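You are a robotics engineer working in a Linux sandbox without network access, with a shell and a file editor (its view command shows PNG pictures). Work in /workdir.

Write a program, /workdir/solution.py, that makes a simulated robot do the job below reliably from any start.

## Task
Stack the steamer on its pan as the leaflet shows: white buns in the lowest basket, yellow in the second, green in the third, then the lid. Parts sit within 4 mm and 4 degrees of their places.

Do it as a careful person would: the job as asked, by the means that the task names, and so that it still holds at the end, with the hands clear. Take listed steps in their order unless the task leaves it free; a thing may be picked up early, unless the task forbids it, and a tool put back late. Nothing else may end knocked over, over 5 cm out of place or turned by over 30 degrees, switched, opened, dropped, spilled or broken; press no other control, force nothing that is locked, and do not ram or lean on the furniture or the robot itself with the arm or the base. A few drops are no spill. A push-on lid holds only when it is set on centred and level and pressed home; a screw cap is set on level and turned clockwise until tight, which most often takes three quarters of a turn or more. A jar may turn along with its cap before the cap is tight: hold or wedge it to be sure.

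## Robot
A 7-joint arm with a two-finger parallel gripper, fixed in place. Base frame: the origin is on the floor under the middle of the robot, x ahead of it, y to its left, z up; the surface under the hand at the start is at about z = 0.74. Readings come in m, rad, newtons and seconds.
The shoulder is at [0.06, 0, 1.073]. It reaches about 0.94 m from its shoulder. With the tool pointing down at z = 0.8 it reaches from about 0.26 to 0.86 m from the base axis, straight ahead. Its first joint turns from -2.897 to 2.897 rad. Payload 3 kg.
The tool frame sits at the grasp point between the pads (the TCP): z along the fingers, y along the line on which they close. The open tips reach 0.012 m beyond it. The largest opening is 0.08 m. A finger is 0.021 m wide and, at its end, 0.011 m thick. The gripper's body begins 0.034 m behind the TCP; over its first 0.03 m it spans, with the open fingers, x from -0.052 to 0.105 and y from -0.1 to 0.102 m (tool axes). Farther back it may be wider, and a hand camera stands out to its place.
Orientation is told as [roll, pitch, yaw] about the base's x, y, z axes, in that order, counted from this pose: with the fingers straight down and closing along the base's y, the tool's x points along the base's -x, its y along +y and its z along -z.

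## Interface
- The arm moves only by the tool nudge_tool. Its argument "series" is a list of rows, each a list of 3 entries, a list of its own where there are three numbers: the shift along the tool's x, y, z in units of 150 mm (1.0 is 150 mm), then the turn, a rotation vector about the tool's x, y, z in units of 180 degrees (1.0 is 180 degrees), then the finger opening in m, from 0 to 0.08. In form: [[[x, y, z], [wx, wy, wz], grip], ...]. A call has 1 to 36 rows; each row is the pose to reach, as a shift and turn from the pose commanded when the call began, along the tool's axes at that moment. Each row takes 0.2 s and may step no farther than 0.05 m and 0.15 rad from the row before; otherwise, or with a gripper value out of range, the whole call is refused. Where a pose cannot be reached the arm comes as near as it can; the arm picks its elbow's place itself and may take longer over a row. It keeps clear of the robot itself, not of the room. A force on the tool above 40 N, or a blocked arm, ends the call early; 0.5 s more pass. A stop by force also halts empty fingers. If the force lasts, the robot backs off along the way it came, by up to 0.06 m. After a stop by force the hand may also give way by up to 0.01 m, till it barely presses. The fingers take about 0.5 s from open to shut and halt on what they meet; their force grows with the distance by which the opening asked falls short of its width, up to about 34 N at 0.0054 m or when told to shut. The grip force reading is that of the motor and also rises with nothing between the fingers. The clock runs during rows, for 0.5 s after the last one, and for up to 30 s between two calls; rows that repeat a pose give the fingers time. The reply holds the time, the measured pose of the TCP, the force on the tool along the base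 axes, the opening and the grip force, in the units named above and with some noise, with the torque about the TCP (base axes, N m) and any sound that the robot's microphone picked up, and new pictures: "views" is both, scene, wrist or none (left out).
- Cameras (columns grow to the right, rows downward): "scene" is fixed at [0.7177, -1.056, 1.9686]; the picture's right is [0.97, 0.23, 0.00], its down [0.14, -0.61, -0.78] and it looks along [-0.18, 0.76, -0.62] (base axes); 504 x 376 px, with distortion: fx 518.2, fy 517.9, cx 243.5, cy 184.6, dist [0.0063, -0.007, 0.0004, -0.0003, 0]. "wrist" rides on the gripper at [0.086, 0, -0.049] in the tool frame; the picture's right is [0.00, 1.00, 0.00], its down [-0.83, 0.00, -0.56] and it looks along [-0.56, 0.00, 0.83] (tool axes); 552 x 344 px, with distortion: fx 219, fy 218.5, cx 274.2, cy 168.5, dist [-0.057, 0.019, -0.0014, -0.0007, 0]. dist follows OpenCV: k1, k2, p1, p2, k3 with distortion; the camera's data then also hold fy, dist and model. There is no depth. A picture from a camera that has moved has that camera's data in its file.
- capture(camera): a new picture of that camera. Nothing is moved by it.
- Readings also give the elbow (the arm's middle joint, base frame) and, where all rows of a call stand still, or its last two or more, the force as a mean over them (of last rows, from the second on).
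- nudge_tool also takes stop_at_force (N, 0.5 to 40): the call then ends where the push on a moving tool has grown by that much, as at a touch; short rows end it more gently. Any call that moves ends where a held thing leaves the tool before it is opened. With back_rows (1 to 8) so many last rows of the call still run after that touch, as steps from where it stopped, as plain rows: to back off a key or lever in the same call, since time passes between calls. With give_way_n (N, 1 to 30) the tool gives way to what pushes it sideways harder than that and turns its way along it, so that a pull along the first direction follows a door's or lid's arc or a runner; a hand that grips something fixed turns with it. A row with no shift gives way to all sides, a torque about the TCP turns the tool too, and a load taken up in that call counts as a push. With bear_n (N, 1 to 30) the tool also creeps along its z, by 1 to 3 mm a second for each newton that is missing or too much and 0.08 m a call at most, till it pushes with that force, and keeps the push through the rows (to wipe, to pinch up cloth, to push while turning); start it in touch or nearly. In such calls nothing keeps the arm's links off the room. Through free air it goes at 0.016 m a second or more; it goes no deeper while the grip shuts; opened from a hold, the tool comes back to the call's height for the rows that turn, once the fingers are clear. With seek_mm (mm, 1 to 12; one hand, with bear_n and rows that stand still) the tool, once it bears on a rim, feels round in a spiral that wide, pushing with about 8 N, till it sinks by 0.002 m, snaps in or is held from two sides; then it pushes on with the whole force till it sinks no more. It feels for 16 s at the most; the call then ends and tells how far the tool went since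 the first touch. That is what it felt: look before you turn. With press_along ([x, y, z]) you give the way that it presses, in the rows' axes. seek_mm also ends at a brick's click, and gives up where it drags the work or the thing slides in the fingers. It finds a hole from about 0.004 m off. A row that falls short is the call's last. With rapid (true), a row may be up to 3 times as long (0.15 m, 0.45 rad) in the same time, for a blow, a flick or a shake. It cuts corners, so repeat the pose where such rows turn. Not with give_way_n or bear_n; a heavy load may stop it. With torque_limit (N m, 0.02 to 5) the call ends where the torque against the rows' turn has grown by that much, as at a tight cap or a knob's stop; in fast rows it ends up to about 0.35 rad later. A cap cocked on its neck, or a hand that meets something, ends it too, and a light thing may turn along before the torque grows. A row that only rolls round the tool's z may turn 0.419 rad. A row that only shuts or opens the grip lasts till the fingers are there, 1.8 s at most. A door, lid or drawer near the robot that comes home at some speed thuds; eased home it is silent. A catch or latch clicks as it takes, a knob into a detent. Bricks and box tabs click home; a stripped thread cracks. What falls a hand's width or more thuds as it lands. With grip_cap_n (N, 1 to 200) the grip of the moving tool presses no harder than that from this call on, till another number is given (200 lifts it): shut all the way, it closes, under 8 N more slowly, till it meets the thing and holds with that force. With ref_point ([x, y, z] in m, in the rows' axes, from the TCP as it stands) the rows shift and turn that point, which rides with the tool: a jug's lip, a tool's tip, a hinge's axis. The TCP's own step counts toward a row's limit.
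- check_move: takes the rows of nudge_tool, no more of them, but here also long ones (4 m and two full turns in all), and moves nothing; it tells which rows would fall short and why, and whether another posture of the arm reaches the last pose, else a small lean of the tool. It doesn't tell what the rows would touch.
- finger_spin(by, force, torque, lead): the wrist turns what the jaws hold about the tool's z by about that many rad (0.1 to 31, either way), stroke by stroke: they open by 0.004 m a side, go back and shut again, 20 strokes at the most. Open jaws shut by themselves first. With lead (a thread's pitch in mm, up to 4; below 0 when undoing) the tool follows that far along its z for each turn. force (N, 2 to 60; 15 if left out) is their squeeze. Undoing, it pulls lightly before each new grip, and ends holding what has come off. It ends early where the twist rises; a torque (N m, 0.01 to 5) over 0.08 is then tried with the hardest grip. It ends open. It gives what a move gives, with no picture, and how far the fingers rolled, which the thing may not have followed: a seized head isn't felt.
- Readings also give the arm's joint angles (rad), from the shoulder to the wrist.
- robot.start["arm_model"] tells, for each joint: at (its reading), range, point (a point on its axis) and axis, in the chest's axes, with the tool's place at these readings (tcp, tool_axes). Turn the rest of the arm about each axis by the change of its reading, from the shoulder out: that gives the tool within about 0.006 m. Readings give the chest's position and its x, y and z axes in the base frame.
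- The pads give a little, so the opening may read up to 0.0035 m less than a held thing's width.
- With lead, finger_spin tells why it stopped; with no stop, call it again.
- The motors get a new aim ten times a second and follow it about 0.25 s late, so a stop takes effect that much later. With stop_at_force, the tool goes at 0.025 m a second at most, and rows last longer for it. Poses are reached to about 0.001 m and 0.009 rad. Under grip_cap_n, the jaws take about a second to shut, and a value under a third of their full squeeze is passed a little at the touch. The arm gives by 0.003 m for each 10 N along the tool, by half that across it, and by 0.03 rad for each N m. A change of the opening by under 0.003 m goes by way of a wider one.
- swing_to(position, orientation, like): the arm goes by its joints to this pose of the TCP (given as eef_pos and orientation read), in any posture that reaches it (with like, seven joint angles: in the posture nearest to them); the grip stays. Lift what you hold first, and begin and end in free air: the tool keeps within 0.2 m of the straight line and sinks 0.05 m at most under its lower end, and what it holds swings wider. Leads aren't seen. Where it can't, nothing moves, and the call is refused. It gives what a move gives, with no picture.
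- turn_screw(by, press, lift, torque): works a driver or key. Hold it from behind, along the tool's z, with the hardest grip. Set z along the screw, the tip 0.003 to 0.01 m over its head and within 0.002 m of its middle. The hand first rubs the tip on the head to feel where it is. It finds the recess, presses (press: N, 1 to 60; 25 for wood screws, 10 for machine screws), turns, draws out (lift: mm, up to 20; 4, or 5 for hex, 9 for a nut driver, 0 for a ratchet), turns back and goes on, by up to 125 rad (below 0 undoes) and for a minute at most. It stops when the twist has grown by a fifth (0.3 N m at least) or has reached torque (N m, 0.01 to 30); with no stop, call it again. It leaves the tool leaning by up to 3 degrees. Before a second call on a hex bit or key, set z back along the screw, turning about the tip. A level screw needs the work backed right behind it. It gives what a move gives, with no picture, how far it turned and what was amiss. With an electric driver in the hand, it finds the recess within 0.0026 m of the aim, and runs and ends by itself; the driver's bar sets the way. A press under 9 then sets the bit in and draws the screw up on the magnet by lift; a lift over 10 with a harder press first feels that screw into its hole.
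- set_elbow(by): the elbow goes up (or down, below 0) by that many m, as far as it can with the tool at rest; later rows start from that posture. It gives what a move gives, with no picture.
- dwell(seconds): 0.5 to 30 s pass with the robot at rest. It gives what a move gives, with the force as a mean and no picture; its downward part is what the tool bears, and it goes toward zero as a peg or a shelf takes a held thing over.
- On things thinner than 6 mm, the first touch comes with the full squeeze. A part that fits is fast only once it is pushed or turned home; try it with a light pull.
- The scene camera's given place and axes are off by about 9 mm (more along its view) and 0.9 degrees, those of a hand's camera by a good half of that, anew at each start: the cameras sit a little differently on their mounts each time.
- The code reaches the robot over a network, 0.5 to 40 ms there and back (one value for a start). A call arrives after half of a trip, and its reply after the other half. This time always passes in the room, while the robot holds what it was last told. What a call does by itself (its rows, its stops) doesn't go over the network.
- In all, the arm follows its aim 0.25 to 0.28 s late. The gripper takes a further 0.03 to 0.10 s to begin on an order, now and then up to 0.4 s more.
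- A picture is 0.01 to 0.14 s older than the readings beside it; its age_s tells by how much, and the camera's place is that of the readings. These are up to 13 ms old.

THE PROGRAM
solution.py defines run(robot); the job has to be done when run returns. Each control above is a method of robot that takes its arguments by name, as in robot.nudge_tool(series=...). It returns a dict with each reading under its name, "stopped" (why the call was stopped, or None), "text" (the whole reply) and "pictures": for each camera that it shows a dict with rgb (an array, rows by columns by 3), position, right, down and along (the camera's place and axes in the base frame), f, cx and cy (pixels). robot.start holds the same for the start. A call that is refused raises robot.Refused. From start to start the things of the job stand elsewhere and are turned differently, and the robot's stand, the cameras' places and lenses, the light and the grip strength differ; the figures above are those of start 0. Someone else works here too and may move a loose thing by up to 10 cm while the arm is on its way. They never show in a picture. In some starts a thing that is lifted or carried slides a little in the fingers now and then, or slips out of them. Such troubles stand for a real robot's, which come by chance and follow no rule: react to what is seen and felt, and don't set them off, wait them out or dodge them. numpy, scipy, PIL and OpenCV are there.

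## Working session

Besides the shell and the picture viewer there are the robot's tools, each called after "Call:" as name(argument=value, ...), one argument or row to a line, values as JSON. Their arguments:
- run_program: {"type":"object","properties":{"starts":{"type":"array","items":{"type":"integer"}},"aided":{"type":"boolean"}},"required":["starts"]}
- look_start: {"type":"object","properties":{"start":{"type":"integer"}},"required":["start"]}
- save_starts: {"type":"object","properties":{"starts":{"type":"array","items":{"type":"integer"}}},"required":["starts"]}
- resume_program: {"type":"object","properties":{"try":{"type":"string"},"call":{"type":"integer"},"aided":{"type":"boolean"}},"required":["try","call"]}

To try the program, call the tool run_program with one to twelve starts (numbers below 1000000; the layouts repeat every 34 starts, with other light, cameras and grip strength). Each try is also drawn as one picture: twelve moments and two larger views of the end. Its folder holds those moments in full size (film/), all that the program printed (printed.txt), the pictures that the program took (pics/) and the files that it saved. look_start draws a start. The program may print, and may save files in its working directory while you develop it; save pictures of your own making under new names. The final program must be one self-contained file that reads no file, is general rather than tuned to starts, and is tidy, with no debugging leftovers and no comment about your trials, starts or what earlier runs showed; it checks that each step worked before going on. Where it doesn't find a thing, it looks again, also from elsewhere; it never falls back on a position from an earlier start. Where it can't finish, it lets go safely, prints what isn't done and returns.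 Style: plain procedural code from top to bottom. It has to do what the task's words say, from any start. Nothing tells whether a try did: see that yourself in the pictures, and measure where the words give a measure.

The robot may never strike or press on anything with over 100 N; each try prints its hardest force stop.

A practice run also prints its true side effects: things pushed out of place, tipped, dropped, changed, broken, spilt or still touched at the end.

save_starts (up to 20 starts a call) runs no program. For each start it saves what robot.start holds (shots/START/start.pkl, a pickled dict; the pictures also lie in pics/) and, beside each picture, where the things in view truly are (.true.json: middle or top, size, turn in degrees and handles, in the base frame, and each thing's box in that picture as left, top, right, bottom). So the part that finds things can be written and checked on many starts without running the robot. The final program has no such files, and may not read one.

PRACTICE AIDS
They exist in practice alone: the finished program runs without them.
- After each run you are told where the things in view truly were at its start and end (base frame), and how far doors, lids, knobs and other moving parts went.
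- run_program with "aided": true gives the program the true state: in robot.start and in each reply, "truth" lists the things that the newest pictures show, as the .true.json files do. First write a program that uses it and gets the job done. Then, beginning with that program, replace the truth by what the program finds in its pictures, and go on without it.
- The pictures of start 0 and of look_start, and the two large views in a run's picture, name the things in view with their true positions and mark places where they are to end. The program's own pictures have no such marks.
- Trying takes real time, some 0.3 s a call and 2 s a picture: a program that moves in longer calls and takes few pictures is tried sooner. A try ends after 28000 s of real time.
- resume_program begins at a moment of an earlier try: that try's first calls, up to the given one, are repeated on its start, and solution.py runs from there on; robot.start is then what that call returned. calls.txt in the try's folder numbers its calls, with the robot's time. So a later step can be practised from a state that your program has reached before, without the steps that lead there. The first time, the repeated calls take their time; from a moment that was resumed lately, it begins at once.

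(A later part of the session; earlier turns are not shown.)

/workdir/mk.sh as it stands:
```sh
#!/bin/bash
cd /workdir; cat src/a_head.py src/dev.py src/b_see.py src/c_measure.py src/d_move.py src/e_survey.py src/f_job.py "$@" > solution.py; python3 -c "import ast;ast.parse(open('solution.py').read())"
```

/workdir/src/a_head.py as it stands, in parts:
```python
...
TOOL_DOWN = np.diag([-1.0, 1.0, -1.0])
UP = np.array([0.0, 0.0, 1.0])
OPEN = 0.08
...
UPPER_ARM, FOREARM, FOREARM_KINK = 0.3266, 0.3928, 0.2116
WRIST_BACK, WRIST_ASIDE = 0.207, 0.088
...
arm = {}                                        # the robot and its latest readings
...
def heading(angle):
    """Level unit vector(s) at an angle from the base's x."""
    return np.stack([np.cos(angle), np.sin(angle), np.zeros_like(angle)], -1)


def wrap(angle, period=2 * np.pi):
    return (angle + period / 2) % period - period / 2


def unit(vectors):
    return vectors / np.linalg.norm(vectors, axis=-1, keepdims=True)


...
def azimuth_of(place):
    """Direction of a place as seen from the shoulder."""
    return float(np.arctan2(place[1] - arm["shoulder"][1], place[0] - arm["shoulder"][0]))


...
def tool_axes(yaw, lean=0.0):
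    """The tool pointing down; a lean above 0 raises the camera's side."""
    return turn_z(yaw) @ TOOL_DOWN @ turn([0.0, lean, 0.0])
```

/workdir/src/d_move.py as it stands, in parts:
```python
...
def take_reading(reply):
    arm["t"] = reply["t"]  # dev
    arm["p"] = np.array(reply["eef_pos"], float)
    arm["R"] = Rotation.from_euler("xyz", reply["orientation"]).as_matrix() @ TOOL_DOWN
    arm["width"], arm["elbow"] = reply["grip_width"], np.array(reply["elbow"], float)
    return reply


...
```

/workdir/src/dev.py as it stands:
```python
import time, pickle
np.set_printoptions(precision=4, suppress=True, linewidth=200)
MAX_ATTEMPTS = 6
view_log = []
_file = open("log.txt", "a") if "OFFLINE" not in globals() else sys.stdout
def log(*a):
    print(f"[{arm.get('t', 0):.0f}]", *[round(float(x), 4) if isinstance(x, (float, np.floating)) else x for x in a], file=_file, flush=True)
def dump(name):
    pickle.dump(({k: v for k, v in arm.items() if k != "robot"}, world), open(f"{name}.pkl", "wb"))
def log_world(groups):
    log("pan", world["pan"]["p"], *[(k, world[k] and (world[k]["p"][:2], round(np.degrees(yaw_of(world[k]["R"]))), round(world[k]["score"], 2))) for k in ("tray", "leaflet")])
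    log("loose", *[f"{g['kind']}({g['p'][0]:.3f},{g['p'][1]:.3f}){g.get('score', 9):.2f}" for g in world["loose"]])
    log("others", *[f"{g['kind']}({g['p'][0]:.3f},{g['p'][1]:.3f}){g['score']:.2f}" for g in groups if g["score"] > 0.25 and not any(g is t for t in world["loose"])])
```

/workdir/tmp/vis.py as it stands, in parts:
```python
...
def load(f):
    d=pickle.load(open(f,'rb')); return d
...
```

View /workdir/runs/014_start9/film.png

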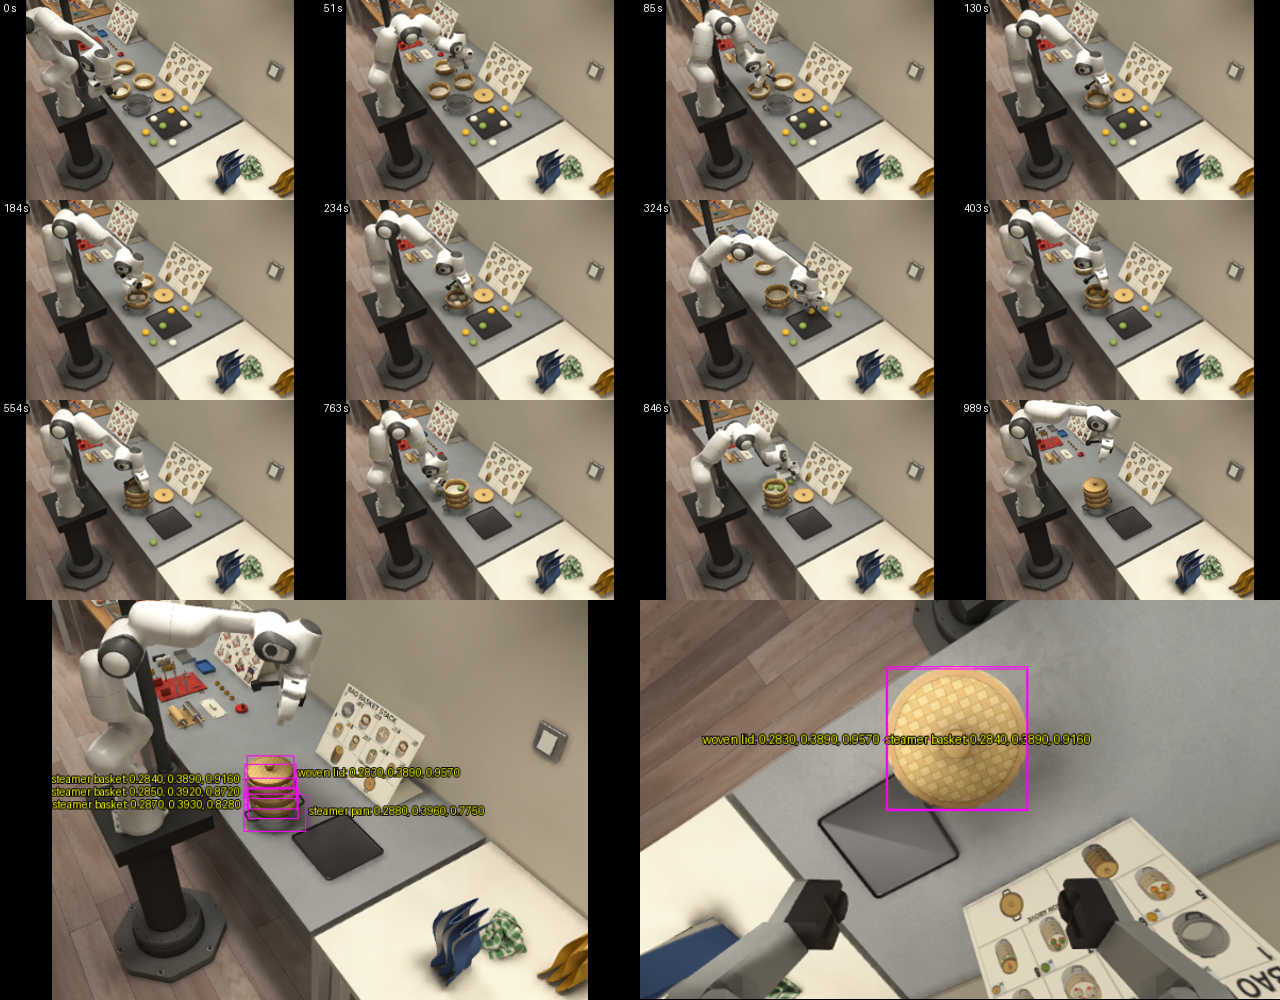

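```bash
cd /workdir && grep -v -E "others|elbow|\] pan \[|loose|stitches|handles" runs/014_start9/log.txt | sed -e 's/the force on the tool changed b[y]*//' -e 's/\[ *-\?0\. *-\?0\. *-\?0\.\]//' -e "s/{'stop_at_force': \(.\)}/F\1/" -e 's/  */ /g' | cut -c1-130 | grep -v "stopped.*F2"
```

```text
[56] calibration 5 [ 0.0029 0.0025 0.0069 -0.0015 -0.0039 0.008 0.0842 0.5682 0.7398 0.3123] 0.126
[74] grip basket 1.2092 [-0.0374 0.0648 0.039 ] 30.0 0.0 0.036
[76] seen basket [0.077 0.36 0.7396] moved [-0.0003 -0.0004 -0.0001] []
[87] closed 0.0118 [-0.0001 0.0003 0.0007]
[88] held basket [-0.0038 -0.0013 0.0002] [ 0.4261 0.0933 -3.3784] []
[92] held basket [-0. -0. 0.0001] [0.1068 0.0296 0.0572] []
[101] touch [ 0.0004 -0.0005 0.0006]
[108] placed basket [ 0.001 -0.0003 0.0002] 0.2584
[108] grip white 5.4202 [0.0026 0.0031 0.0225] 50.0 5.7296 0.066
[112] seen white [0.4456 0.43 0.7438] moved [-0.001 0.0013 0. ] [0.72]
[122] closed 0.0462 [-0.0004 0.0004 -0.0002]
[124] held white [ 0.0011 -0.0005 -0.0005] [0.82]
[124] put cost 1.9364
[130] top [-0.0005 0.0001 0.0001]
[130] held white [-0.0004 0. 0.0006] [0.89]
[141] touch [-0.0009 0.0007 -0.0002]
[147] inspect white 0.0008 [0.75]
[147] grip white 5.7059 [-0.0031 -0.0026 0.0233] 40.0 11.4592 0.066
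[153] seen white [0.586 0.5699 0.7438] moved [-0.0025 0.0004 0. ] [0.83]
[164] closed 0.0467 [-0.0005 -0.0003 0.0001]
[165] held white [ 0.001 0.0001 -0.001 ] [0.93]
[165] put cost 1.6398
[174] top [ 0.0001 -0.0002 -0. ]
[174] held white [-0.0005 0. 0.0003] [0.93]
[181] touch [-0.0007 -0.0007 0.0006]
[187] inspect white 0.0018 [0.62]
[187] inspect white 0.0006 [0.61]
[187] grip white 3.3736 [0.0039 0.0007 0.0193] -170.0 11.4592 0.066
[192] seen white [0.6731 0.4218 0.7398] moved [-0.0042 0.0022 0. ] [0.78]
[205] closed 0.0468 [-0.0001 -0.0001 0.0001]
[207] held white [ 0.0002 0.0001 -0.0001] [0.88]
[207] put cost 1.5056
[213] top [ 0.0003 -0. -0.0004]
[213] held white [-0.0038 0.0002 0.0013] [0.6]
[224] touch [-0. 0.0009 -0.0019]
[230] inspect white 0.0026 [0.61]
[230] inspect white 0.0004 [0.71]
[230] inspect white 0.0015 [0.79]
[230] grip white 6.1448 [-0. -0.004 0.0225] -90.0 5.7296 0.056
[234] seen white [0.2933 0.4361 0.8122] moved [-0.0009 0.0001 0. ] [0.67]
[246] closed 0.0465 [-0.0002 -0.0008 0.0007]
[248] held white [0.0008 0.0003 0.0001] [0.78]
[248] put cost 1.3628
[250] top [-0.0002 0.0003 -0.0004]
[250] held white [ 0.0001 -0. -0.0001] [0.87]
[260] touch [ 0.0002 0.0002 -0.0003]
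[266] inspect white 0.0008 [0.76]
[266] inspect white 0.0013 [0.81]
[266] inspect white 0.0011 [0.58]
[278] grip basket 1.089 [0.0737 0.013 0.039 ] -80.0 0.0 0.036
[282] seen basket [0.0838 0.5681 0.7401] moved [-0.0004 -0.0003 0.0003] [0.35]
[294] closed 0.0114 [ 0.0002 -0.0005 -0.0002]
[296] held basket [-0.0014 -0.0004 0.0002] [-0.1491 -0.1794 -1.3005] [0.35]
[301] held basket [-0.0002 0.0001 0.0002] [ 0.0988 -0.0589 -0.0693] [0.35]
[311] touch [0.0003 0.0006 0.0002]
[317] placed basket [-0.0001 0.0004 0. ] 0.3001
[317] grip yellow 4.7166 [ 0.0026 -0.0031 0.0225] -50.0 5.7296 0.066
[321] seen yellow [0.4463 0.5693 0.7438] moved [0.0007 0.0001 0. ] [0.72]
[334] closed 0.0456 [ 0.0007 0.0005 -0.0004]
[336] held yellow [-0.0015 -0.0008 0.0009] [0.89]
[336] put cost 1.2871
[340] top [-0.0002 -0. 0.0001]
[340] held yellow [-0.0005 0.0002 0.0003] [0.87]
[350] touch [ 0.0007 -0.0006 -0.0011]
[356] inspect yellow 0.0019 [0.6]
[356] grip yellow 3.4153 [0.0007 0.0039 0.0193] -100.0 11.4592 0.066
[362] seen yellow [0.5156 0.3259 0.7398] moved [0.0003 0.0014 0. ] [0.9]
[374] closed 0.046 [-0. -0.0002 -0.0002]
[376] held yellow [-0.0008 0.0002 0.0002] [0.9]
[376] put cost 1.6483
[381] top [ 0.0001 -0.0003 0.0002]
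[381] held yellow [ 0.0001 -0.0003 -0. ] [0.8]
[392] touch [-0.0011 0.0004 -0.0006]
[398] inspect yellow 0.0023 [0.68]
[398] inspect yellow 0.0013 [0.79]
[398] grip yellow 4.659 [-0.0007 -0.0039 0.0185] -100.0 5.7296 0.056
[402] seen yellow [0.2953 0.4328 0.8562] moved [-0.0001 -0.0002 0. ] [0.58]
[415] closed 0.0465 [ 0.0006 0.001 -0.0007]
[417] held yellow [-0.0007 -0.0003 0.0009] [0.75]
[417] put cost 1.8257
[419] top [-0.0003 0.0003 0. ]
[419] held yellow [-0.0001 -0.0001 -0. ] [0.68]
[431] touch [-0.0004 -0.0006 -0.0005]
[438] inspect yellow 0.0018 [0.62]
[438] inspect yellow 0.0015 [0.69]
[438] grip yellow 3.1606 [-0.0026 0.0031 0.0193] -50.0 11.4592 0.066
[442] seen yellow [0.4731 0.6643 0.7398] moved [0.0008 0.004 0. ] [0.9]
[456] closed 0.047 [-0.0005 0.0004 0.0002]
[458] held yellow [-0.0015 0.0003 0.0005] [0.93]
[458] put cost 1.5639
[463] top [ 0.0002 0.0001 -0. ]
[463] held yellow [ 0.0001 -0.0002 -0.0003] [0.77]
[471] touch [ 0.0007 -0.0004 -0.0005]
[477] inspect yellow 0.0008 [0.79]
[477] inspect yellow 0.0015 [0.69]
[477] inspect yellow 0.0008 [0.9]
[489] grip basket 0.9956 [0.0573 0.0481 0.039 ] -50.0 0.0 0.036
[492] seen basket [-0.1689 0.5332 0.7398] moved [-0. 0.0001 0.0001] [0.14]
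[504] closed 0.0131 [-0.0002 -0.0002 0.0009]
[506] held basket [ 0.0013 -0.0004 -0. ] [ 0.0084 -0.1635 1.0545] [0.14]
[513] held basket [ 0. -0.0001 0.0002] [ 0.0607 -0.0469 0.1274] [0.14]
[522] touch [ 0.0002 -0.0002 0. ]
[529] placed basket [-0.0004 -0.0006 0.0001] 0.2271
[529] grip green 3.2515 [-0. -0.004 0.0185] -90.0 5.7296 0.066
[533] seen green [0.5304 0.4431 0.7438] moved [-0. 0.0001 0. ] [0.67]
[544] closed 0.0473 [ 0.0007 -0.0001 -0.001 ]
[546] held green [-0.0023 -0.0006 0.0009] [0.81]
[546] put cost 1.5219
[551] top [ 0. -0.0003 0.0001]
[551] held green [-0.0014 -0. 0.0005] [0.64]
[562] touch [-0.0005 -0.0006 -0.0011]
[569] inspect green 0.0024 [0.61]
[569] grip green 4.7669 [-0.0007 -0.0039 0.0225] -100.0 5.7296 0.056
[572] seen green [0.2932 0.4298 0.9002] moved [-0.0003 0.0001 0. ] [0.6]
[582] closed 0.0462 [ 0. 0.0003 -0.0005]
[584] held green [-0.0013 0.0001 0.0009] [0.69]
[584] put cost 1.4232
[586] top [-0.0002 0.0002 0.0001]
[586] held green [-0.0001 0. 0.0001] [0.76]
[596] touch [-0.0011 -0.0002 -0.0007]
[602] inspect green 0.002 [0.61]
[602] grip green 3.0903 [0.0014 0.0038 0.0193] -110.0 11.4592 0.066
[607] seen green [0.6085 0.3231 0.7398] moved [0.0003 0.0012 0. ] [0.93]
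[620] closed 0.046 [-0.0003 -0.0002 0.0003]
[622] held green [-0.0007 0.0004 0.0005] [0.91]
[622] put cost 1.6928
[628] top [ 0.0002 -0. 0.0003]
[628] held green [ 0.0003 -0.0002 -0.0003] [0.79]
[638] touch [ 0.0003 -0.0001 -0.0003]
[644] inspect green 0.002 [0.79]
[644] inspect green 0.0004 [0.96]
[644] grip green 4.8855 [-0.0026 -0.0031 0.0211] 50.0 28.6479 0.066
[653] seen green [0.5656 0.7071 0.7398] moved [0.0004 0.0045 0. ] [1.0]
[666] closed 0.0547 [-0.0003 0.0025 0.0041]
[667] TROUBLE the fingers missed the green bun
[676] inspect green 0.0014 [0.88]
[676] inspect green 0.0022 [0.53]
[702] grip green 5.0359 [0.0038 0.0014 0.0201] -160.0 17.1887 0.056
[715] seen green [0.2519 0.3776 0.9002] moved [0.0009 0.0002 0. ] [0.82]
[728] closed 0.0467 [ 0.0006 -0.0007 -0.0006]
[730] held green [ 0.0033 -0.0003 -0.0049] [0.65]
[730] put cost inf
[730] aside 1.9112 [0.077 0.36 0.7396]
[742] held green [-0.004 -0.0004 0.0048] [0.83]
[752] touch [-0.0003 -0.0007 0. ]
[757] grip green 3.1271 [0.0035 0.002 0.0193] -150.0 11.4592 0.066
[759] seen green [0.0767 0.3593 0.7396] moved [-0.0003 -0.0007 0. ] [0.97]
[770] closed 0.0465 [ 0.0002 0.0002 -0.0001]
[772] held green [0.0001 0.0003 0.0001] [0.95]
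[772] put cost 1.279
[776] top [ 0. -0.0004 0.0004]
[776] held green [-0.0003 -0.0001 0.0001] [0.75]
[784] touch [-0.0008 0.0005 -0.0003]
[790] inspect green 0.0015 [0.76]
[790] inspect green 0.0013 [0.93]
[790] grip green 4.955 [-0.0026 -0.0031 0.0211] 50.0 28.6479 0.066
[801] seen green [0.5653 0.7075 0.7398] moved [0.0006 0.005 0. ] [1.0]
[815] closed 0.0469 [-0.0025 0.0008 -0.001 ]
[817] held green [-0.0004 -0.0023 0.0002] [0.82]
[817] put cost 1.5495
[822] top None
[824] TROUBLE the stack is not where it was
[824] aside 1.6009 [0.1088 0.6114 0.7401]
[840] held green [ 0.0003 -0.0002 -0.0003] [0.8]
[850] touch [ 0.0001 0.0005 -0.0004]
[858] inspect green 0.0012 [0.68]
[858] inspect green 0.0013 [0.75]
[880] grip green 3.2238 [0. 0.004 0.0193] -90.0 11.4592 0.066
[895] seen green [0.1086 0.6117 0.7398] moved [-0.001 0.0012 0. ] [1.0]
[906] closed 0.047 [-0.0003 0.0002 -0.0001]
[908] held green [-0.0003 0.0004 0.0005] [0.88]
[908] put cost 1.4854
[913] top [0.0004 0.0003 0.0003]
[913] held green [ 0.0063 0.0002 -0.0076] [0.59]
[921] stopped row 5: 6 [0.3053 0.3734 0.9195] [-0.4, -0.6, 0.2] F3
[922] stopped row 2: 7 [0.3048 0.3724 0.9195] [-0.6, -0.2, 0.6] F3
[922] touch [-0.0011 -0.0005 0.0081]
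[925] top [ 0.0003 0. -0.0001]
[925] held green [-0.0038 -0.0002 0.0046] [0.62]
[931] stopped row 6: 6 [0.3084 0.3714 0.9194] [-0.3, 0.0, -0.3] F3
[935] touch [ 0.0002 -0.0002 0.0029]
[941] inspect green 0.0011 [0.81]
[941] inspect green 0.0014 [0.72]
[941] inspect green 0.0019 [0.92]
[944] lid [0.2815 0.6171 0.7398] 0.0 1.0
[944] grip lid 1.4935 [0. 0. 0.039] -30.0 6.8755 0.05
[948] lid [0.282 0.617 0.7398] 0.0 1.0
[948] seen lid [0.282 0.617 0.7398] moved [ 0.0004 -0.0001 0. ] [0.15]
[959] closed 0.0285 [0.0003 0.0006 0.0001]
[961] lid [0.2825 0.6156 0.8085] 0.3379 1.0
[961] held lid [ 0.0003 -0.0006 0.0002] [-0.1137 -0.1976 0.2505] [0.15]
[975] touch [-0.0007 -0.0008 0.0005]
[982] lid [0.2828 0.3888 0.9338] 0.0 0.7361
[982] lid placed (array([0.2828, 0.3888, 0.9338]), array([[ 0.9927, 0.1207, 0. ],
 [-0.1207, 0.9927, 0. ],
 [ 0. , 0. , 1. ]])) [0.2837 0.3894 0.9338]
[985] lid [0.2842 0.3872 0.9338] 0.0 0.791
[985] lid placed (array([0.2842, 0.3872, 0.9338]), array([[ 0.9927, 0.1207, 0. ],
 [-0.1207, 0.9927, 0. ],
 [ 0. , 0. , 1. ]])) [0.2837 0.3894 0.9338]
```

```bash
cd /workdir && cat > tmp/lg.sh <<'EOF'
#!/bin/bash
# lg.sh RUN [from] [to]
awk -v a=${2:-0} -v b=${3:-99999} '{t=substr($1,2,length($1)-2)+0; if (t>=a && t<=b) print}' runs/$1/log.txt | grep -v -E "others|\] pan \[|loose|stitches|handles" | sed -e 's/the force on the tool changed b[y]*//' -e 's/\[ *-\?0\. *-\?0\. *-\?0\.\]//' -e "s/{'stop_at_force': \(.\)}/F\1/" -e 's/  */ /g' | cut -c1-150 | grep -v "stopped.*F2"
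EOF
chmod +x tmp/lg.sh; echo ---2; tmp/lg.sh 014_start2 | head -20; echo ---31; tmp/lg.sh 014_start31 100 | grep -v -E "inspect|top|put cost"
```

```text
---2
[41] elbow 0.1089 0.0662
[51] elbow 0.0505 0.0505
[57] elbow 0.066 0.0382
[60] TROUBLE the arm was held up
[73] elbow 0.2499 0.0495
[82] elbow 0.0665 0.0411
[109] elbow 0.0953 0.0492
[125] TROUBLE the arm was held up
[139] elbow 0.2572 0.0713
[148] elbow 0.0663 0.0387
[176] elbow 0.1094 0.0227
[194] TROUBLE the arm was held up
[207] elbow 0.2596 0.027
[216] elbow 0.0569 0.0153
[220] elbow 0.0533 0.0397
[225] elbow 0.0591 0.0204
[229] elbow 0.0501 0.0491
[252] TROUBLE the arm was held up
[273] elbow 0.0556 0.0406
[277] elbow 0.0567 0.0403
---31
[105] placed basket [-0.0011 0.0019 0. ] 0.4359
[105] grip white 5.9239 [0.0039 0.0007 0.0225] 10.0 5.7296 0.066
[108] seen white [ 0.6771 -0.0182 0.7445] moved [ 0.0003 -0.0006 0. ] [0.75]
[118] closed 0.0469 [ 0.0004 -0.0006 0.0002]
[120] TROUBLE the white bun slipped out
[151] grip white 5.8669 [0.0039 0.0007 0.0225] 10.0 5.7296 0.066
[170] elbow 0.0842 0.0714
[170] seen white [ 0.6776 -0.0191 0.7445] moved [ 0.0013 -0. 0. ] [0.86]
[178] closed 0.0464 [-0.0003 -0.0004 0.0001]
[180] held white [ 0.0012 0.0008 -0.0009] [0.93]
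[187] held white [-0.001 -0.0001 0.0009] [0.93]
[196] touch [ 0.0005 -0.0007 -0.0004]
[203] grip white 3.0533 [0.0026 0.0031 0.0193] -130.0 11.4592 0.066
[207] seen white [0.8014 0.0153 0.7445] moved [-0.0018 -0.0004 0. ] [0.69]
[215] closed 0.0472 [ 0.0001 -0.0004 0.0006]
[217] held white [ 0.0004 -0.0002 -0.0007] [0.86]
[222] held white [-0.0004 0.0002 0.0003] [0.76]
[230] touch [ 0. -0. 0.0005]
[236] grip white 4.2402 [-0.004 0. 0.0206] -0.0 22.9183 0.066
[245] seen white [0.9114 0.1101 0.7405] moved [ 0.0017 -0.0035 0. ] [0.9]
[256] closed 0.0467 [ 0.0001 -0.0002 0.0003]
[258] held white [ 0.0018 0.0006 -0.0009] [0.86]
[267] held white [-0.0003 0.0001 0.0008] [0.82]
[275] touch [-0.0001 0.0001 0.0017]
[289] elbow 0.0616 0.0446
[293] grip basket 1.1154 [ 0.0648 -0.0374 0.039 ] -120.0 0.0 0.036
[296] seen basket [0.5602 0.3638 0.7402] moved [-0.0001 -0.0012 -0.0003] [0.49]
[305] closed 0.0118 [-0.0004 0.0002 0.0004]
[307] held basket [ 0.0043 -0.0006 0.0001] [-0.1895 -0.4297 3.6302] [0.49]
[312] held basket [ 0. -0.0001 0.0001] [-0.0723 -0.1134 0.0047] [0.49]
[318] touch [-0.0002 0.0001 0.0003]
[325] placed basket [ 0.0009 -0. 0.0001] 0.0534
[325] grip yellow 3.2821 [-0.0039 -0.0007 0.0185] -170.0 5.7296 0.066
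[329] seen yellow [ 0.704 -0.1672 0.7405] moved [-0.0012 -0.0064 0. ] [0.88]
[338] closed 0.0475 [0.0002 0.0003 0.0001]
[340] held yellow [-0.0008 0.0005 0.001 ] [0.84]
[346] held yellow [0.0005 0.0002 0.0006] [0.88]
[354] touch [-0.0003 0.0001 -0.0004]
[361] grip yellow 6.036 [-0.0039 -0.0007 0.0233] 10.0 11.4592 0.056
[367] seen yellow [ 0.8932 -0.0013 0.7445] moved [-0.0008 -0.0093 0. ] [0.6]
[379] closed 0.0459 [0.0005 0. 0. ]
[381] held yellow [-0.0004 0.0003 0.0014] [0.88]
[390] held yellow [ 0.0006 0.0001 -0.0002] [0.81]
[398] touch [-0.0005 0.0004 -0.001 ]
[404] grip yellow 5.8781 [-0.0039 0.0007 0.0253] -10.0 34.3775 0.066
[412] seen yellow [ 0.9367 -0.1167 0.7405] moved [ 0.0011 -0.007 0. ] [0.79]
[420] closed 0.0451 [-0.0004 -0.0004 -0.0004]
[422] TROUBLE the yellow bun slipped out
[430] elbow 0.0534 0.0549
[440] elbow 0.1921 0.0384
[444] elbow 0.0742 0.0541
[448] elbow 0.0725 0.0441
[451] elbow 0.0669 0.0359
[455] elbow 0.0586 0.0408
[459] elbow 0.0677 0.0681
[460] TROUBLE the arm was held up
[467] elbow 0.303 0.0646
[480] elbow 0.0517 0.0371
[484] elbow 0.0558 0.044
[488] elbow 0.0616 0.0518
[490] TROUBLE the arm was held up
[497] elbow 0.3135 0.07
[512] elbow 0.0576 0.0178
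[516] elbow 0.0606 0.046
[519] TROUBLE the arm was held up
[526] elbow 0.3254 0.039
[539] elbow 0.0559 0.0436
[543] elbow 0.055 0.0391
[547] elbow 0.0664 0.0663
[548] TROUBLE the arm was held up
```

```bash
cd /workdir && echo ---4; tmp/lg.sh 014_start4 | grep -E "TROUBLE|stopped|placed|elbow|aside|grip green" | head -40; echo ---1;  tmp/lg.sh 014_start1 | grep -E "TROUBLE|stopped|placed|elbow|aside|grip green|top None" | head -60
```

```text
---4
[42] elbow 0.0566 0.0322
[56] elbow 0.0635 0.0347
[116] placed basket [-0.0015 0.0006 0.0004] 0.3013
[121] elbow 0.0629 0.0374
[449] placed basket [-0.0012 -0.0004 0.0003] 0.0319
[455] TROUBLE the yellow bun is not where it was
[578] elbow 0.056 0.016
[586] stopped row 10: 10 [0.5403 0.664 0.7618] [0.4, -0.6, -0.3] F4
[622] elbow 0.0679 0.0371
[664] placed basket [-0. 0.0007 0.0002] 0.2289
[664] grip green 2.9073 [ 0.0014 -0.0038 0.0175] -70.0 0.0 0.066
[675] stopped row 6: the arm was blocked (forearm on 10 [0.4728 0.3052 0.7851] [0.6, 0.7, -1.6] F4
[678] stopped row 7: the arm was blocked (forearm on 30 [0.4756 0.3063 0.7971] [-0.6, 0.2, 0.7] F4
[678] TROUBLE the fingers met something on the way to the green bun
[706] grip green 2.7446 [-0.0035 -0.002 0.0175] -150.0 0.0 0.066
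[726] stopped row 6: the arm was blocked (forearm on 9 [0.4652 0.3074 0.7972] [-0.8, 0.5, 0.6] F4
[732] stopped row 19: the arm was blocked (forearm on 36 [0.4664 0.3082 0.798 ] [0.8, 0.6, -0.1] F4
[732] TROUBLE the fingers met something on the way to the green bun
[758] grip green 2.8123 [-0.0035 -0.002 0.0175] -150.0 0.0 0.066
[778] stopped row 6: the arm was blocked (forearm on 9 [0.4653 0.3058 0.7954] [0.2, -0.7, 0.1] F4
[783] stopped row 19: the arm was blocked (forearm on 36 [0.4677 0.3064 0.7964] [0.1, -0.8, 0.9] F4
[783] TROUBLE the fingers met something on the way to the green bun
[801] elbow 0.0577 0.0169
[810] grip green 2.6336 [-0.0035 -0.002 0.0175] -150.0 0.0 0.066
[830] stopped row 5: the arm was blocked (forearm on 9 [0.4648 0.3081 0.7969] [-0.5, 0.1, 0.2] F4
[836] stopped row 21: the arm was blocked (forearm on 36 [0.468 0.309 0.7967] [0.6, -0.5, -0.4] F4
[836] TROUBLE the fingers met something on the way to the green bun
[862] grip green 3.5373 [-0.0035 -0.002 0.0215] -150.0 0.0 0.066
[883] stopped row 7: the arm was blocked (forearm on 10 [0.465 0.3073 0.7856] [0.6, 0.1, 0.2] F4
[885] stopped row 7: the arm was blocked (forearm on 26 [0.467 0.3087 0.7972] [-0.8, -0.3, -0.4] F4
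[885] TROUBLE the fingers met something on the way to the green bun
---1
[110] placed basket [ 0.0002 -0.0001 -0.0003] 0.2465
[116] elbow 0.055 0.0175
[136] TROUBLE the stack is not where it was
[136] aside 1.6844 [ 0.425 -0.037 0.741]
[215] elbow 0.1549 0.1433
[281] elbow 0.1188 0.0584
[349] stopped row 2: 2 [ 0.36 -0.2692 0.8348] [1.0, 0.1, 1.2] F4
[374] elbow 0.0853 0.0582
[378] elbow 0.1183 0.0743
[398] elbow 0.108 0.0481
[414] placed basket [ 0.0003 -0.0005 0.0002] 0.237
[421] elbow 0.1218 0.0373
[482] stopped row 9: 12 [ 0.4073 -0.2485 0.9074] [0.4, -0.3, 0.8] F3
[484] stopped row 3: 20 [ 0.4072 -0.2488 0.9074] [-0.4, 1.0, 1.2] F3
[489] stopped row 9: 12 [ 0.4086 -0.2495 0.9072] [0.0, -0.7, 1.9] F3
[490] stopped row 3: 20 [ 0.4087 -0.2496 0.9072] [0.0, 0.5, 2.0] F3
[496] stopped row 9: 12 [ 0.4077 -0.2496 0.9073] [-1.2, 0.1, 1.5] F3
[497] stopped row 3: 20 [ 0.4071 -0.2489 0.9073] [-1.0, -0.7, 0.6] F3
[499] TROUBLE the yellow bun does not go down
[499] aside 1.6273 [ 0.593 -0.0699 0.7402]
[510] elbow 0.0636 0.0305
[584] stopped row 9: 12 [ 0.4077 -0.2495 0.9072] [0.1, -0.6, -1.0] F3
[585] stopped row 2: 19 [ 0.4077 -0.2496 0.9071] [0.0, -0.4, 0.1] F3
[590] stopped row 9: 12 [ 0.4084 -0.249 0.9073] [-1.4, 1.2, 2.3] F3
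[592] stopped row 3: 19 [ 0.4084 -0.249 0.9073] [0.2, -0.1, -0.7] F3
[597] stopped row 9: 12 [ 0.4087 -0.2494 0.9072] [0.2, 0.5, 1.5] F3
[598] stopped row 3: 19 [ 0.4084 -0.2493 0.9073] [0.8, -1.2, -0.2] F3
[600] TROUBLE the yellow bun does not go down
[600] aside 1.6308 [ 0.5913 -0.0694 0.7405]
[667] elbow 0.0574 0.0149
[756] elbow 0.0595 0.0223
[790] placed basket [ 0.0011 -0.0002 -0.0002] 0.3695
[790] grip green 4.9856 [-0. -0.004 0.0206] 90.0 22.9183 0.066
[826] elbow 0.1936 0.1463
[852] grip green 3.2337 [-0.0038 -0.0014 0.0193] 20.0 11.4592 0.066
[857] elbow 0.0514 0.0185
[892] grip green 5.3299 [ 0.0014 -0.0038 0.0201] 110.0 17.1887 0.056
[904] stopped row 10: 10 [ 0.3632 -0.2086 0.9269] [1.0, -0.9, 0.3] F4
[905] stopped row 3: 7 [ 0.3632 -0.2088 0.9269] [-0.3, -0.6, 0.8] F4
[905] TROUBLE the fingers met something on the way to the green bun
[930] grip green 5.3767 [ 0.0014 -0.0038 0.0201] 110.0 17.1887 0.056
[950] stopped row 10: 10 [ 0.3633 -0.2085 0.9268] [0.4, -0.4, 0.4] F4
[972] grip green 3.158 [ 0.0035 -0.002 0.0193] 150.0 11.4592 0.066
[984] stopped row 9: 9 [ 0.6696 -0.3746 0.7632] [-0.1, -0.2, -0.4] F4
[986] stopped row 5: 5 [ 0.6696 -0.3746 0.7618] [0.0, -0.7, 0.3] F4
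[986] TROUBLE the fingers met something on the way to the green bun
[1013] grip green 3.0489 [ 0.0035 -0.002 0.0193] 150.0 11.4592 0.066
[1060] grip green 4.4141 [0.0026 0.0031 0.0201] -130.0 17.1887 0.056
[1070] stopped row 8: 9 [ 0.3476 -0.2731 0.9269] [1.1, -0.2, 1.5] F4
[1072] stopped row 4: 8 [ 0.3478 -0.273 0.9268] [0.8, -0.2, 0.3] F4
[1072] TROUBLE the fingers met something on the way to the green bun
```

```bash
cd /workdir && ls runs/014_start4 | head -20; ls runs/014_start4/pics | wc -l; head -c 1500 runs/014_start4/calls.txt; echo; grep -n -i "blocked" runs/014_start4/calls.txt | head -3 | cut -c1-400; awk 'NR>=18 && NR<=34' runs/014_start2/calls.txt | cut -c1-300
```

```text
calls.txt
film
film.png
log.txt
pics
printed.txt
solution.py
trouble0.pkl
trouble1.pkl
trouble2.pkl
trouble3.pkl
trouble4.pkl
trouble5.pkl
248
1 2.9 s nudge_tool
2 3.0 s capture
3 6.8 s nudge_tool
4 6.8 s capture
5 9.6 s nudge_tool
6 9.6 s capture
7 12.4 s nudge_tool
8 12.4 s capture
9 14.6 s nudge_tool
10 14.6 s capture
11 17.6 s nudge_tool
12 17.6 s capture
13 20.6 s nudge_tool
14 20.6 s capture
15 23.6 s nudge_tool
16 23.6 s capture
17 41.3 s nudge_tool
18 42.4 s set_elbow
19 42.4 s capture
20 46.8 s nudge_tool
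21 46.8 s capture
22 51.2 s nudge_tool
23 51.3 s capture
24 55.4 s nudge_tool
25 56.5 s set_elbow
26 56.5 s capture
27 59.8 s nudge_tool
28 59.9 s capture
29 74.1 s nudge_tool
30 74.2 s capture
31 76.6 s nudge_tool
32 76.6 s capture
33 79.4 s nudge_tool
34 79.4 s capture
35 81.8 s nudge_tool
36 81.8 s capture
37 83.4 s nudge_tool
38 85.3 s nudge_tool
39 86.3 s nudge_tool
40 87.2 s nudge_tool
41 89.7 s nudge_tool
42 90.7 s nudge_tool
43 91.6 s nudge_tool
44 92.5 s nudge_tool
45 93.8 s nudge_tool
46 95.8 s nudge_tool
47 95.8 s capture
48 99.3 s nudge_tool
49 99.4 s capture
50 102.5 s nudge_tool
51 103.5 s nudge_tool
52 105.4 s nudge_tool
53 106.3 s nudge_tool
54 107.2 s nudge_tool
55 108.2 s nudge_tool
56 109.7 s nudge_tool
57 111.0 s nudge_tool
58 112.9 s nudge_tool
59 114.5 s nudge_tool
60 116.2 s nudge_tool
61 116.2 s capture
62 120.1 s nudge_tool
63 121.2 s set_elbow
64 121.2 s capture
65 122.4 s nudge_tool
66 124.5 s nudge_tool
67 125.5 s nudge_tool
68 128.0 s nudge_tool
69 128.9 s nudge_tool
70 130.8 s nudge_tool
71 132.8 s nudge_tool
72 132.8 s capture
73 139.5 s nudge_tool
74 139.5 s capture
75 142.5
18 41.3 s set_elbow
19 41.3 s capture
20 45.9 s nudge_tool
21 45.9 s capture
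22 50.6 s nudge_tool
23 51.4 s set_elbow
24 51.5 s capture
25 55.6 s nudge_tool
26 56.7 s set_elbow
27 56.8 s capture
28 60.4 s nudge_tool
29 62.5 s nudge_tool
30 63.7 s nudge_tool
31 68.8 s nudge_tool
32 71.2 s nudge_tool
33 73.0 s set_elbow
34 73.0 s capture
```

```bash
cd /workdir && cat tmp/common.py tmp/m.py tmp/t5.py tmp/ed.py; python3 -c "
import pickle,numpy as np
np.set_printoptions(precision=4,suppress=True)
s=pickle.load(open('shots/4/start.pkl','rb'))
for k,v in s.items():
    if k not in('pictures','text'): print(k,v)
"
```

```text
OFFLINE=1
import sys,glob,pickle,time,json; sys.path.insert(0,'/workdir/tmp')
from truth import truth
exec(''.join(open('/workdir/src/'+f).read() for f in ('a_head.py','dev.py','b_see.py','c_measure.py','d_move.py','e_survey.py','f_job.py')))
arm['shoulder']=np.array([0.06,0,1.073])
world.update(mount=np.zeros(6), table=0.74, pan=None, tray=None, leaflet=None, loose=[], stack=[], laid=[], spots=[], missed=[])
def pic(run,n):
    d=json.load(open(f'/workdir/runs/{run}/pics/{n:03d}_wrist.json')); d['rgb']=cv2.imread(f'/workdir/runs/{run}/pics/{n:03d}_wrist.png')[...,::-1].copy(); return d
def V(run,n,op=0.08):
    p=pic(run,n); A=np.array([p[k] for k in ("right","down","along")]).T@np.array([[0, 1, 0], [-CAMERA_ALONG[2], 0, CAMERA_ALONG[0]], CAMERA_ALONG]); v=make_view(p,np.array(p["position"])-A@CAMERA_AT,op); v['rgb']=p['rgb']; return v
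def nums(run): return sorted(int(f.split('/')[-1][:-10]) for f in glob.glob(f'/workdir/runs/{run}/pics/*_wrist.png'))
def calib(run):
    import re
    l=[l for l in open(f'/workdir/runs/{run}/printed.txt') if 'calibration' in l][-1]
    x=np.array(l.split('[')[2].split(']')[0].split(),float); world.update(mount=x[:6],table=x[8]); return x
import sys,cv2,numpy as np
d=sys.argv[1]; ims=[]
for n in sys.argv[2:]:
    im=cv2.imread(f'runs/{d}/pics/{int(n):03d}_wrist.png'); cv2.putText(im,n,(5,20),0,0.7,(0,0,255),2); ims.append(im)
c=2 if len(ims)<=4 else 3
while len(ims)%c: ims.append(ims[0]*0)
cv2.imwrite('tmp/a.png',np.vstack([np.hstack(ims[i:i+c]) for i in range(0,len(ims),c)]))
exec(open('tmp/common.py').read())
def setup(s):
    T=truth(s); world.update(loose=[],stack=[],laid=[],spots=[],tray=None,leaflet=None)
    for t in T:
        p=np.array([*t['centre'][:2],t['foot_top_z'][0]]); n=t['name']; R=turn_z(np.radians(t['yaw']))
        if 'pan' in n:
            R=R@turn_z(np.pi/2); world['pan']={'kind':'pan','p':p,'R':R if R[:,0]@p>0 else R@turn_z(np.pi)}
        elif 'tray' in n: world['tray']={'p':p,'R':R}
        elif 'leaflet' in n:
            R=R@turn_z(np.pi/2); R=R if R[:,0]@p>0 else R@turn_z(np.pi); world['leaflet']={'p':p-0.096*R[:,0],'R':R}
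        elif 'basket' in n: world['loose'].append({'kind':'basket','p':p,'R':R})
        elif 'lid' in n: world['loose'].append({'kind':'lid','p':p,'R':R})
        elif n.endswith(' bun'): world['loose'].append({'kind':n.split()[0],'p':p,'R':np.eye(3)})
if __name__=='__main__':
  setup(0); arm.update(held=None,width=.08,grip=.08)
  ns=nums('011_start0'); 
  for n in ns[8:14]:
    v=V('011_start0',n); R=v['tool']; p=v['given'][0]-R@CAMERA_AT; print(n,p,to_polar(p,R),posture(p[None],R[None])['roll'],posture(p[None],R[None])['span'])
  setup(31); R=tool_axes(np.radians(140)); arm.update(p=np.array([.677,-.019,.829]),R=R)
  arm['held']={'kind':'white','p':np.array([.0062,.0002,.0135]),'R':R.T,'width':.049}
  print(choose_turn(np.array([.396,.199,.7404]),all_turns(36),obstacles(world['loose'][0]))[0])
def sub(f,a,b):
    f='/workdir/src/'+f; s=open(f).read(); assert s.count(a)==1,(f,a,s.count(a)); open(f,'w').write(s.replace(a,b))
def redef(f,name,new):
    """replace a top-level function"""
    import re
    f='/workdir/src/'+f; s=open(f).read(); a=s.index(f'def {name}(')
    m=re.search(r'\n\n\n(?=\S)|\n\n(?=# ---)|\Z',s[a:]); b=a+m.start()
    tail=s[b:] if s[b:] else '\n'
    if not new.strip(): tail=tail.lstrip('\n')
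    open(f,'w').write(s[:a]+new.strip('\n')+tail)
stopped None
t 0.0
eef_pos [0.3649, 0.4247, 1.0474]
orientation [0.0, 0.0, 0.0]
contact_force [-0.3, 0.0, -0.2]
wrist_torque [0.02, 0.0, 0.02]
grip_width 0.08
grip_force 0.0
joint angles [0.939, -0.049, 0.009, 2.19, 0.0, 0.998, 0.948]
elbow [0.0992, 0.0548, 1.394]
chest position [-0.0, -0.0001, 1.0729]
chest axes [[1.0, 0.0, 0.0], [0.0, 1.0, 0.0], [0.0, 0.0, 1.0]]
arm_model {'at': [0.93864, -0.04852, 0.00908, 2.19109, 0.00052, 0.99903, 0.94754], 'range': [[-2.86234, 2.86234], [-1.72788, 1.72788], [-2.86234, 2.86234], [0.10472, 3.03687], [-2.86234, 2.86234], [-0.57596, 3.12414], [-3.64774, 2.07694]], 'point': [[0.06, 0.0, 0.0], [0.06, 0.0, 0.0], [0.0509, -0.0124, 0.3156], [0.099, 0.0545, 0.3196], [0.3136, 0.353, 0.1812], [0.3136, 0.353, 0.1812], [0.3649, 0.4245, 0.0743]], 'axis': [[0.0, 0.0, 1.0], [-0.8067, 0.5909, 0.0], [-0.0287, -0.0392, 0.9988], [-0.8121, 0.5835, -0.0004], [0.4909, 0.6828, -0.5411], [-0.812, 0.5837, -0.0001], [0.0001, 0.0001, -1.0]], 'slides': [False, False, False, False, False, False, False], 'tcp': [0.3649, 0.4245, -0.0257], 'tool_axes': [[-1.0, 0.0001, -0.0001], [0.0001, 1.0, 0.0001], [0.0001, 0.0001, -1.0]]}
```

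```bash
cd /workdir
cat > tmp/probe.py <<'EOF'


def joints_for(places, axes):
    fingers = axes[..., 2]
    flange = places - WRIST_BACK * fingers
    guide = unit((flange - arm["shoulder"]) * [1, 1, 0])
    for _ in range(8):
        aside = unit((guide * fingers).sum(-1, keepdims=True) * fingers - guide)
        line = flange + WRIST_ASIDE * aside - arm["shoulder"]
        span = np.linalg.norm(line, axis=-1)
        outward = unit(line * [1, 1, 0])
        rising = np.arcsin(line[:, 2] / span)
        at_wrist = np.arccos(np.clip((span ** 2 + FOREARM ** 2 - UPPER_ARM ** 2) / (2 * span * FOREARM), -1, 1))
        slope = rising - at_wrist - FOREARM_KINK
        guide = unit(outward * np.maximum(np.cos(slope), 0.25)[:, None] + UP * np.sin(slope)[:, None])
    at_shoulder = np.arccos(np.clip((span ** 2 + UPPER_ARM ** 2 - FOREARM ** 2) / (2 * span * UPPER_ARM), -1, 1))
    q2 = np.pi / 2 - rising - at_shoulder - 0.2554
    forearm = outward * np.cos(slope)[:, None] + UP * np.sin(slope)[:, None]
    left, hinge = np.cross(UP, outward), np.cross(fingers, aside)
    q5 = np.arctan2((np.cross(left, hinge) * forearm).sum(-1), (left * hinge).sum(-1))
    q6 = np.arctan2(-(forearm * aside).sum(-1), (forearm * fingers).sum(-1))
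    roll = np.arctan2((np.cross(axes[..., 0], aside) * fingers).sum(-1), (axes[..., 0] * aside).sum(-1))
    roll = wrap(roll - np.pi / 4) + np.pi / 4
    return np.c_[np.arctan2(line[:, 1], line[:, 0]), q2, 0 * q2, np.pi / 2 - slope - q2, q5, q6, -roll]


def run(robot):
    arm.update(robot=robot, grip=OPEN, held=None)
    take_reading(robot.start)
    arm["shoulder"] = np.array(robot.start["chest position"]) + robot.start["arm_model"]["point"][0]
    print(robot.start["joint angles"], joints_for(arm["p"][None], arm["R"][None]))
    a0 = azimuth_of(arm["p"])
    for da, r, z, roll, lean in ((0, .5, 1.1, 0, 0), (0, .5, 1.11, 0, 0), (-.8, .5, 1.1, 0, 0), (.8, .7, 1.05, 3.3, 0), (0, .34, 1.05, -1.7, 0), (-.5, .6, 1.05, 1.5, .4),
                                 (-.5, .6, 1.05, 3.0, .4), (.6, .75, 1.05, -1.5, .5), (-.9, .3, 1.05, 0, 0), (.9, .33, 1.05, 2.6, .4), (-.9, .85, 1.05, 0, .6)):
        place = arm["shoulder"] * [1, 1, 0] + r * heading(np.array(a0 + da)) + z * UP
        axes = tool_axes(a0 + da + roll, lean)
        like = joints_for(place[None], axes[None])[0]
        t = arm["t"]
        try:
            reply = robot.swing_to(position=place.tolist(), orientation=Rotation.from_matrix(axes @ TOOL_DOWN).as_euler("xyz").tolist(), like=like.tolist())
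        except robot.Refused as e:
            print("refused", e, like); continue
        before = arm.get("q", robot.start["joint angles"])
        take_reading(reply); arm["q"] = reply["joint angles"]
        print(round(arm["t"] - t, 2), "maxdq", np.abs(like - before).max().round(2), "dq", (np.array(reply["joint angles"]) - like).round(3), "dp", arm["p"] - place, reply["stopped"])
    print(reply["text"])
EOF
./mk.sh tmp/probe.py
```

```text
(no output)
```

Call:
run_program(
  starts=[2],
  aided=true,
)

```text
start 2: the program ran to its end; ended at 39 s after 11 calls; force stops 0; side effects: none; picture: runs/015_start2/film.png
truly, at the start (base frame, m): steamer pan middle [0.292, 0.384, 0.775], turned -1.0 degrees; steamer basket middle [0.081, 0.374, 0.766], turned -11.0 degrees; white bun middle [0.429, 0.329, 0.756], turned 117.0 degrees; white bun middle [0.53, 0.331, 0.756], turned 174.0 degrees; white bun middle [0.585, 0.57, 0.76], turned 100.0 degrees; steamer basket middle [-0.213, 0.43, 0.766], turned -86.0 degrees; yellow bun middle [0.6, 0.418, 0.76], turned 50.0 degrees; yellow bun middle [0.685, 0.537, 0.756], turned -59.0 degrees; yellow bun middle [0.489, 0.573, 0.76], turned 148.0 degrees; steamer basket middle [0.082, 0.585, 0.766], turned 83.0 degrees; green bun middle [0.625, 0.318, 0.756], turned 178.0 degrees; green bun middle [0.504, 0.432, 0.76], turned -92.0 degrees; green bun middle [0.451, 0.668, 0.756], turned 51.0 degrees; woven lid middle [0.301, 0.602, 0.763], turned -8.0 degrees
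truly, at the end (base frame, m): steamer pan middle [0.292, 0.384, 0.775], turned -1.0 degrees; steamer basket middle [0.081, 0.374, 0.766], turned -11.0 degrees; white bun middle [0.429, 0.329, 0.756], turned 117.0 degrees; white bun middle [0.53, 0.331, 0.756], turned 174.0 degrees; white bun middle [0.585, 0.57, 0.76], turned 100.0 degrees; steamer basket middle [-0.213, 0.43, 0.766], turned -86.0 degrees; yellow bun middle [0.6, 0.418, 0.76], turned 50.0 degrees; yellow bun middle [0.685, 0.537, 0.756], turned -59.0 degrees; yellow bun middle [0.489, 0.573, 0.76], turned 148.0 degrees; steamer basket middle [0.082, 0.585, 0.766], turned 83.0 degrees; green bun middle [0.625, 0.318, 0.756], turned 178.0 degrees; green bun middle [0.504, 0.432, 0.76], turned -92.0 degrees; green bun middle [0.451, 0.668, 0.756], turned 51.0 degrees; woven lid middle [0.301, 0.602, 0.763], turned -8.0 degrees
[0.363, -0.417, 0.042, 2.557, 0.021, 1.002, 0.391] [[ 0.4068 -0.4162 -0.      2.5564 -0.      1.0013  0.4068]]
1.4 maxdq 0.39 dq [ 0.     0.003  0.002 -0.005  0.     0.008  0.002] dp [0.0002 0.0006 0.0007] None
0.7 maxdq 0.02 dq [-0.002  0.001  0.002 -0.003  0.     0.005  0.003] dp [-0.0001  0.0005  0.0008] None
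2.2 maxdq 0.8 dq [ 0.013 -0.    -0.014  0.002 -0.002 -0.003  0.005] dp [-0.     -0.0005  0.0003] None
5.1 maxdq 3.3 dq [-0.064  0.003  0.082 -0.004 -0.045  0.003  0.026] dp [-0.0003  0.0003 -0.0006] None
7.5 maxdq 4.97 dq [-0.006 -0.004  0.003  0.004  0.005 -0.005 -0.002] dp [-0.0002 -0.0006  0.0002] None
4.6 maxdq 2.9 dq [ 0.005  0.001 -0.003 -0.     0.001  0.001  0.001] dp [ 0.0002  0.0003 -0.0005] None
3.0 maxdq 1.7 dq [-0.07   0.     0.07  -0.003 -0.006  0.005  0.004] dp [ 0.0003 -0.      0.0003] None
6.4 maxdq 4.2 dq [-0.031 -0.004  0.058  0.006 -0.039 -0.013  0.012] dp [-0.0002  0.0002  0.0006] None
3.8 maxdq 1.85 dq [ 0.015 -0.004 -0.012  0.002 -0.012 -0.002  0.014] dp [-0.      0.0003  0.0003] None
3.8 maxdq 2.32 dq [-0.008  0.002  0.012  0.     0.012 -0.    -0.005] dp [-0.0002  0.0001  0.    ] None
refused it found no way there; nothing moved [-0.4932  1.098   0.      0.467  -0.      2.1766 -0.    ]
t: 38.5
eef_pos: [0.1459, 0.3187, 1.05]
orientation: [0.002, 0.4, -2.377]
contact_force: [0.1, -0.7, 0.4]
wrist_torque: [0.0, 0.0, 0.0]
grip_width: 0.08
grip_force: 0.1
joint angles: [1.375, -0.887, 0.012, 2.978, -0.328, 0.749, -2.313]
elbow: [0.0223, -0.1877, 1.3381]
chest position: [-0.0, 0.0, 1.073]
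chest axes: [[1.0, 0.0, 0.0], [0.0, 1.0, 0.0], [0.0, 0.0, 1.0]]
```

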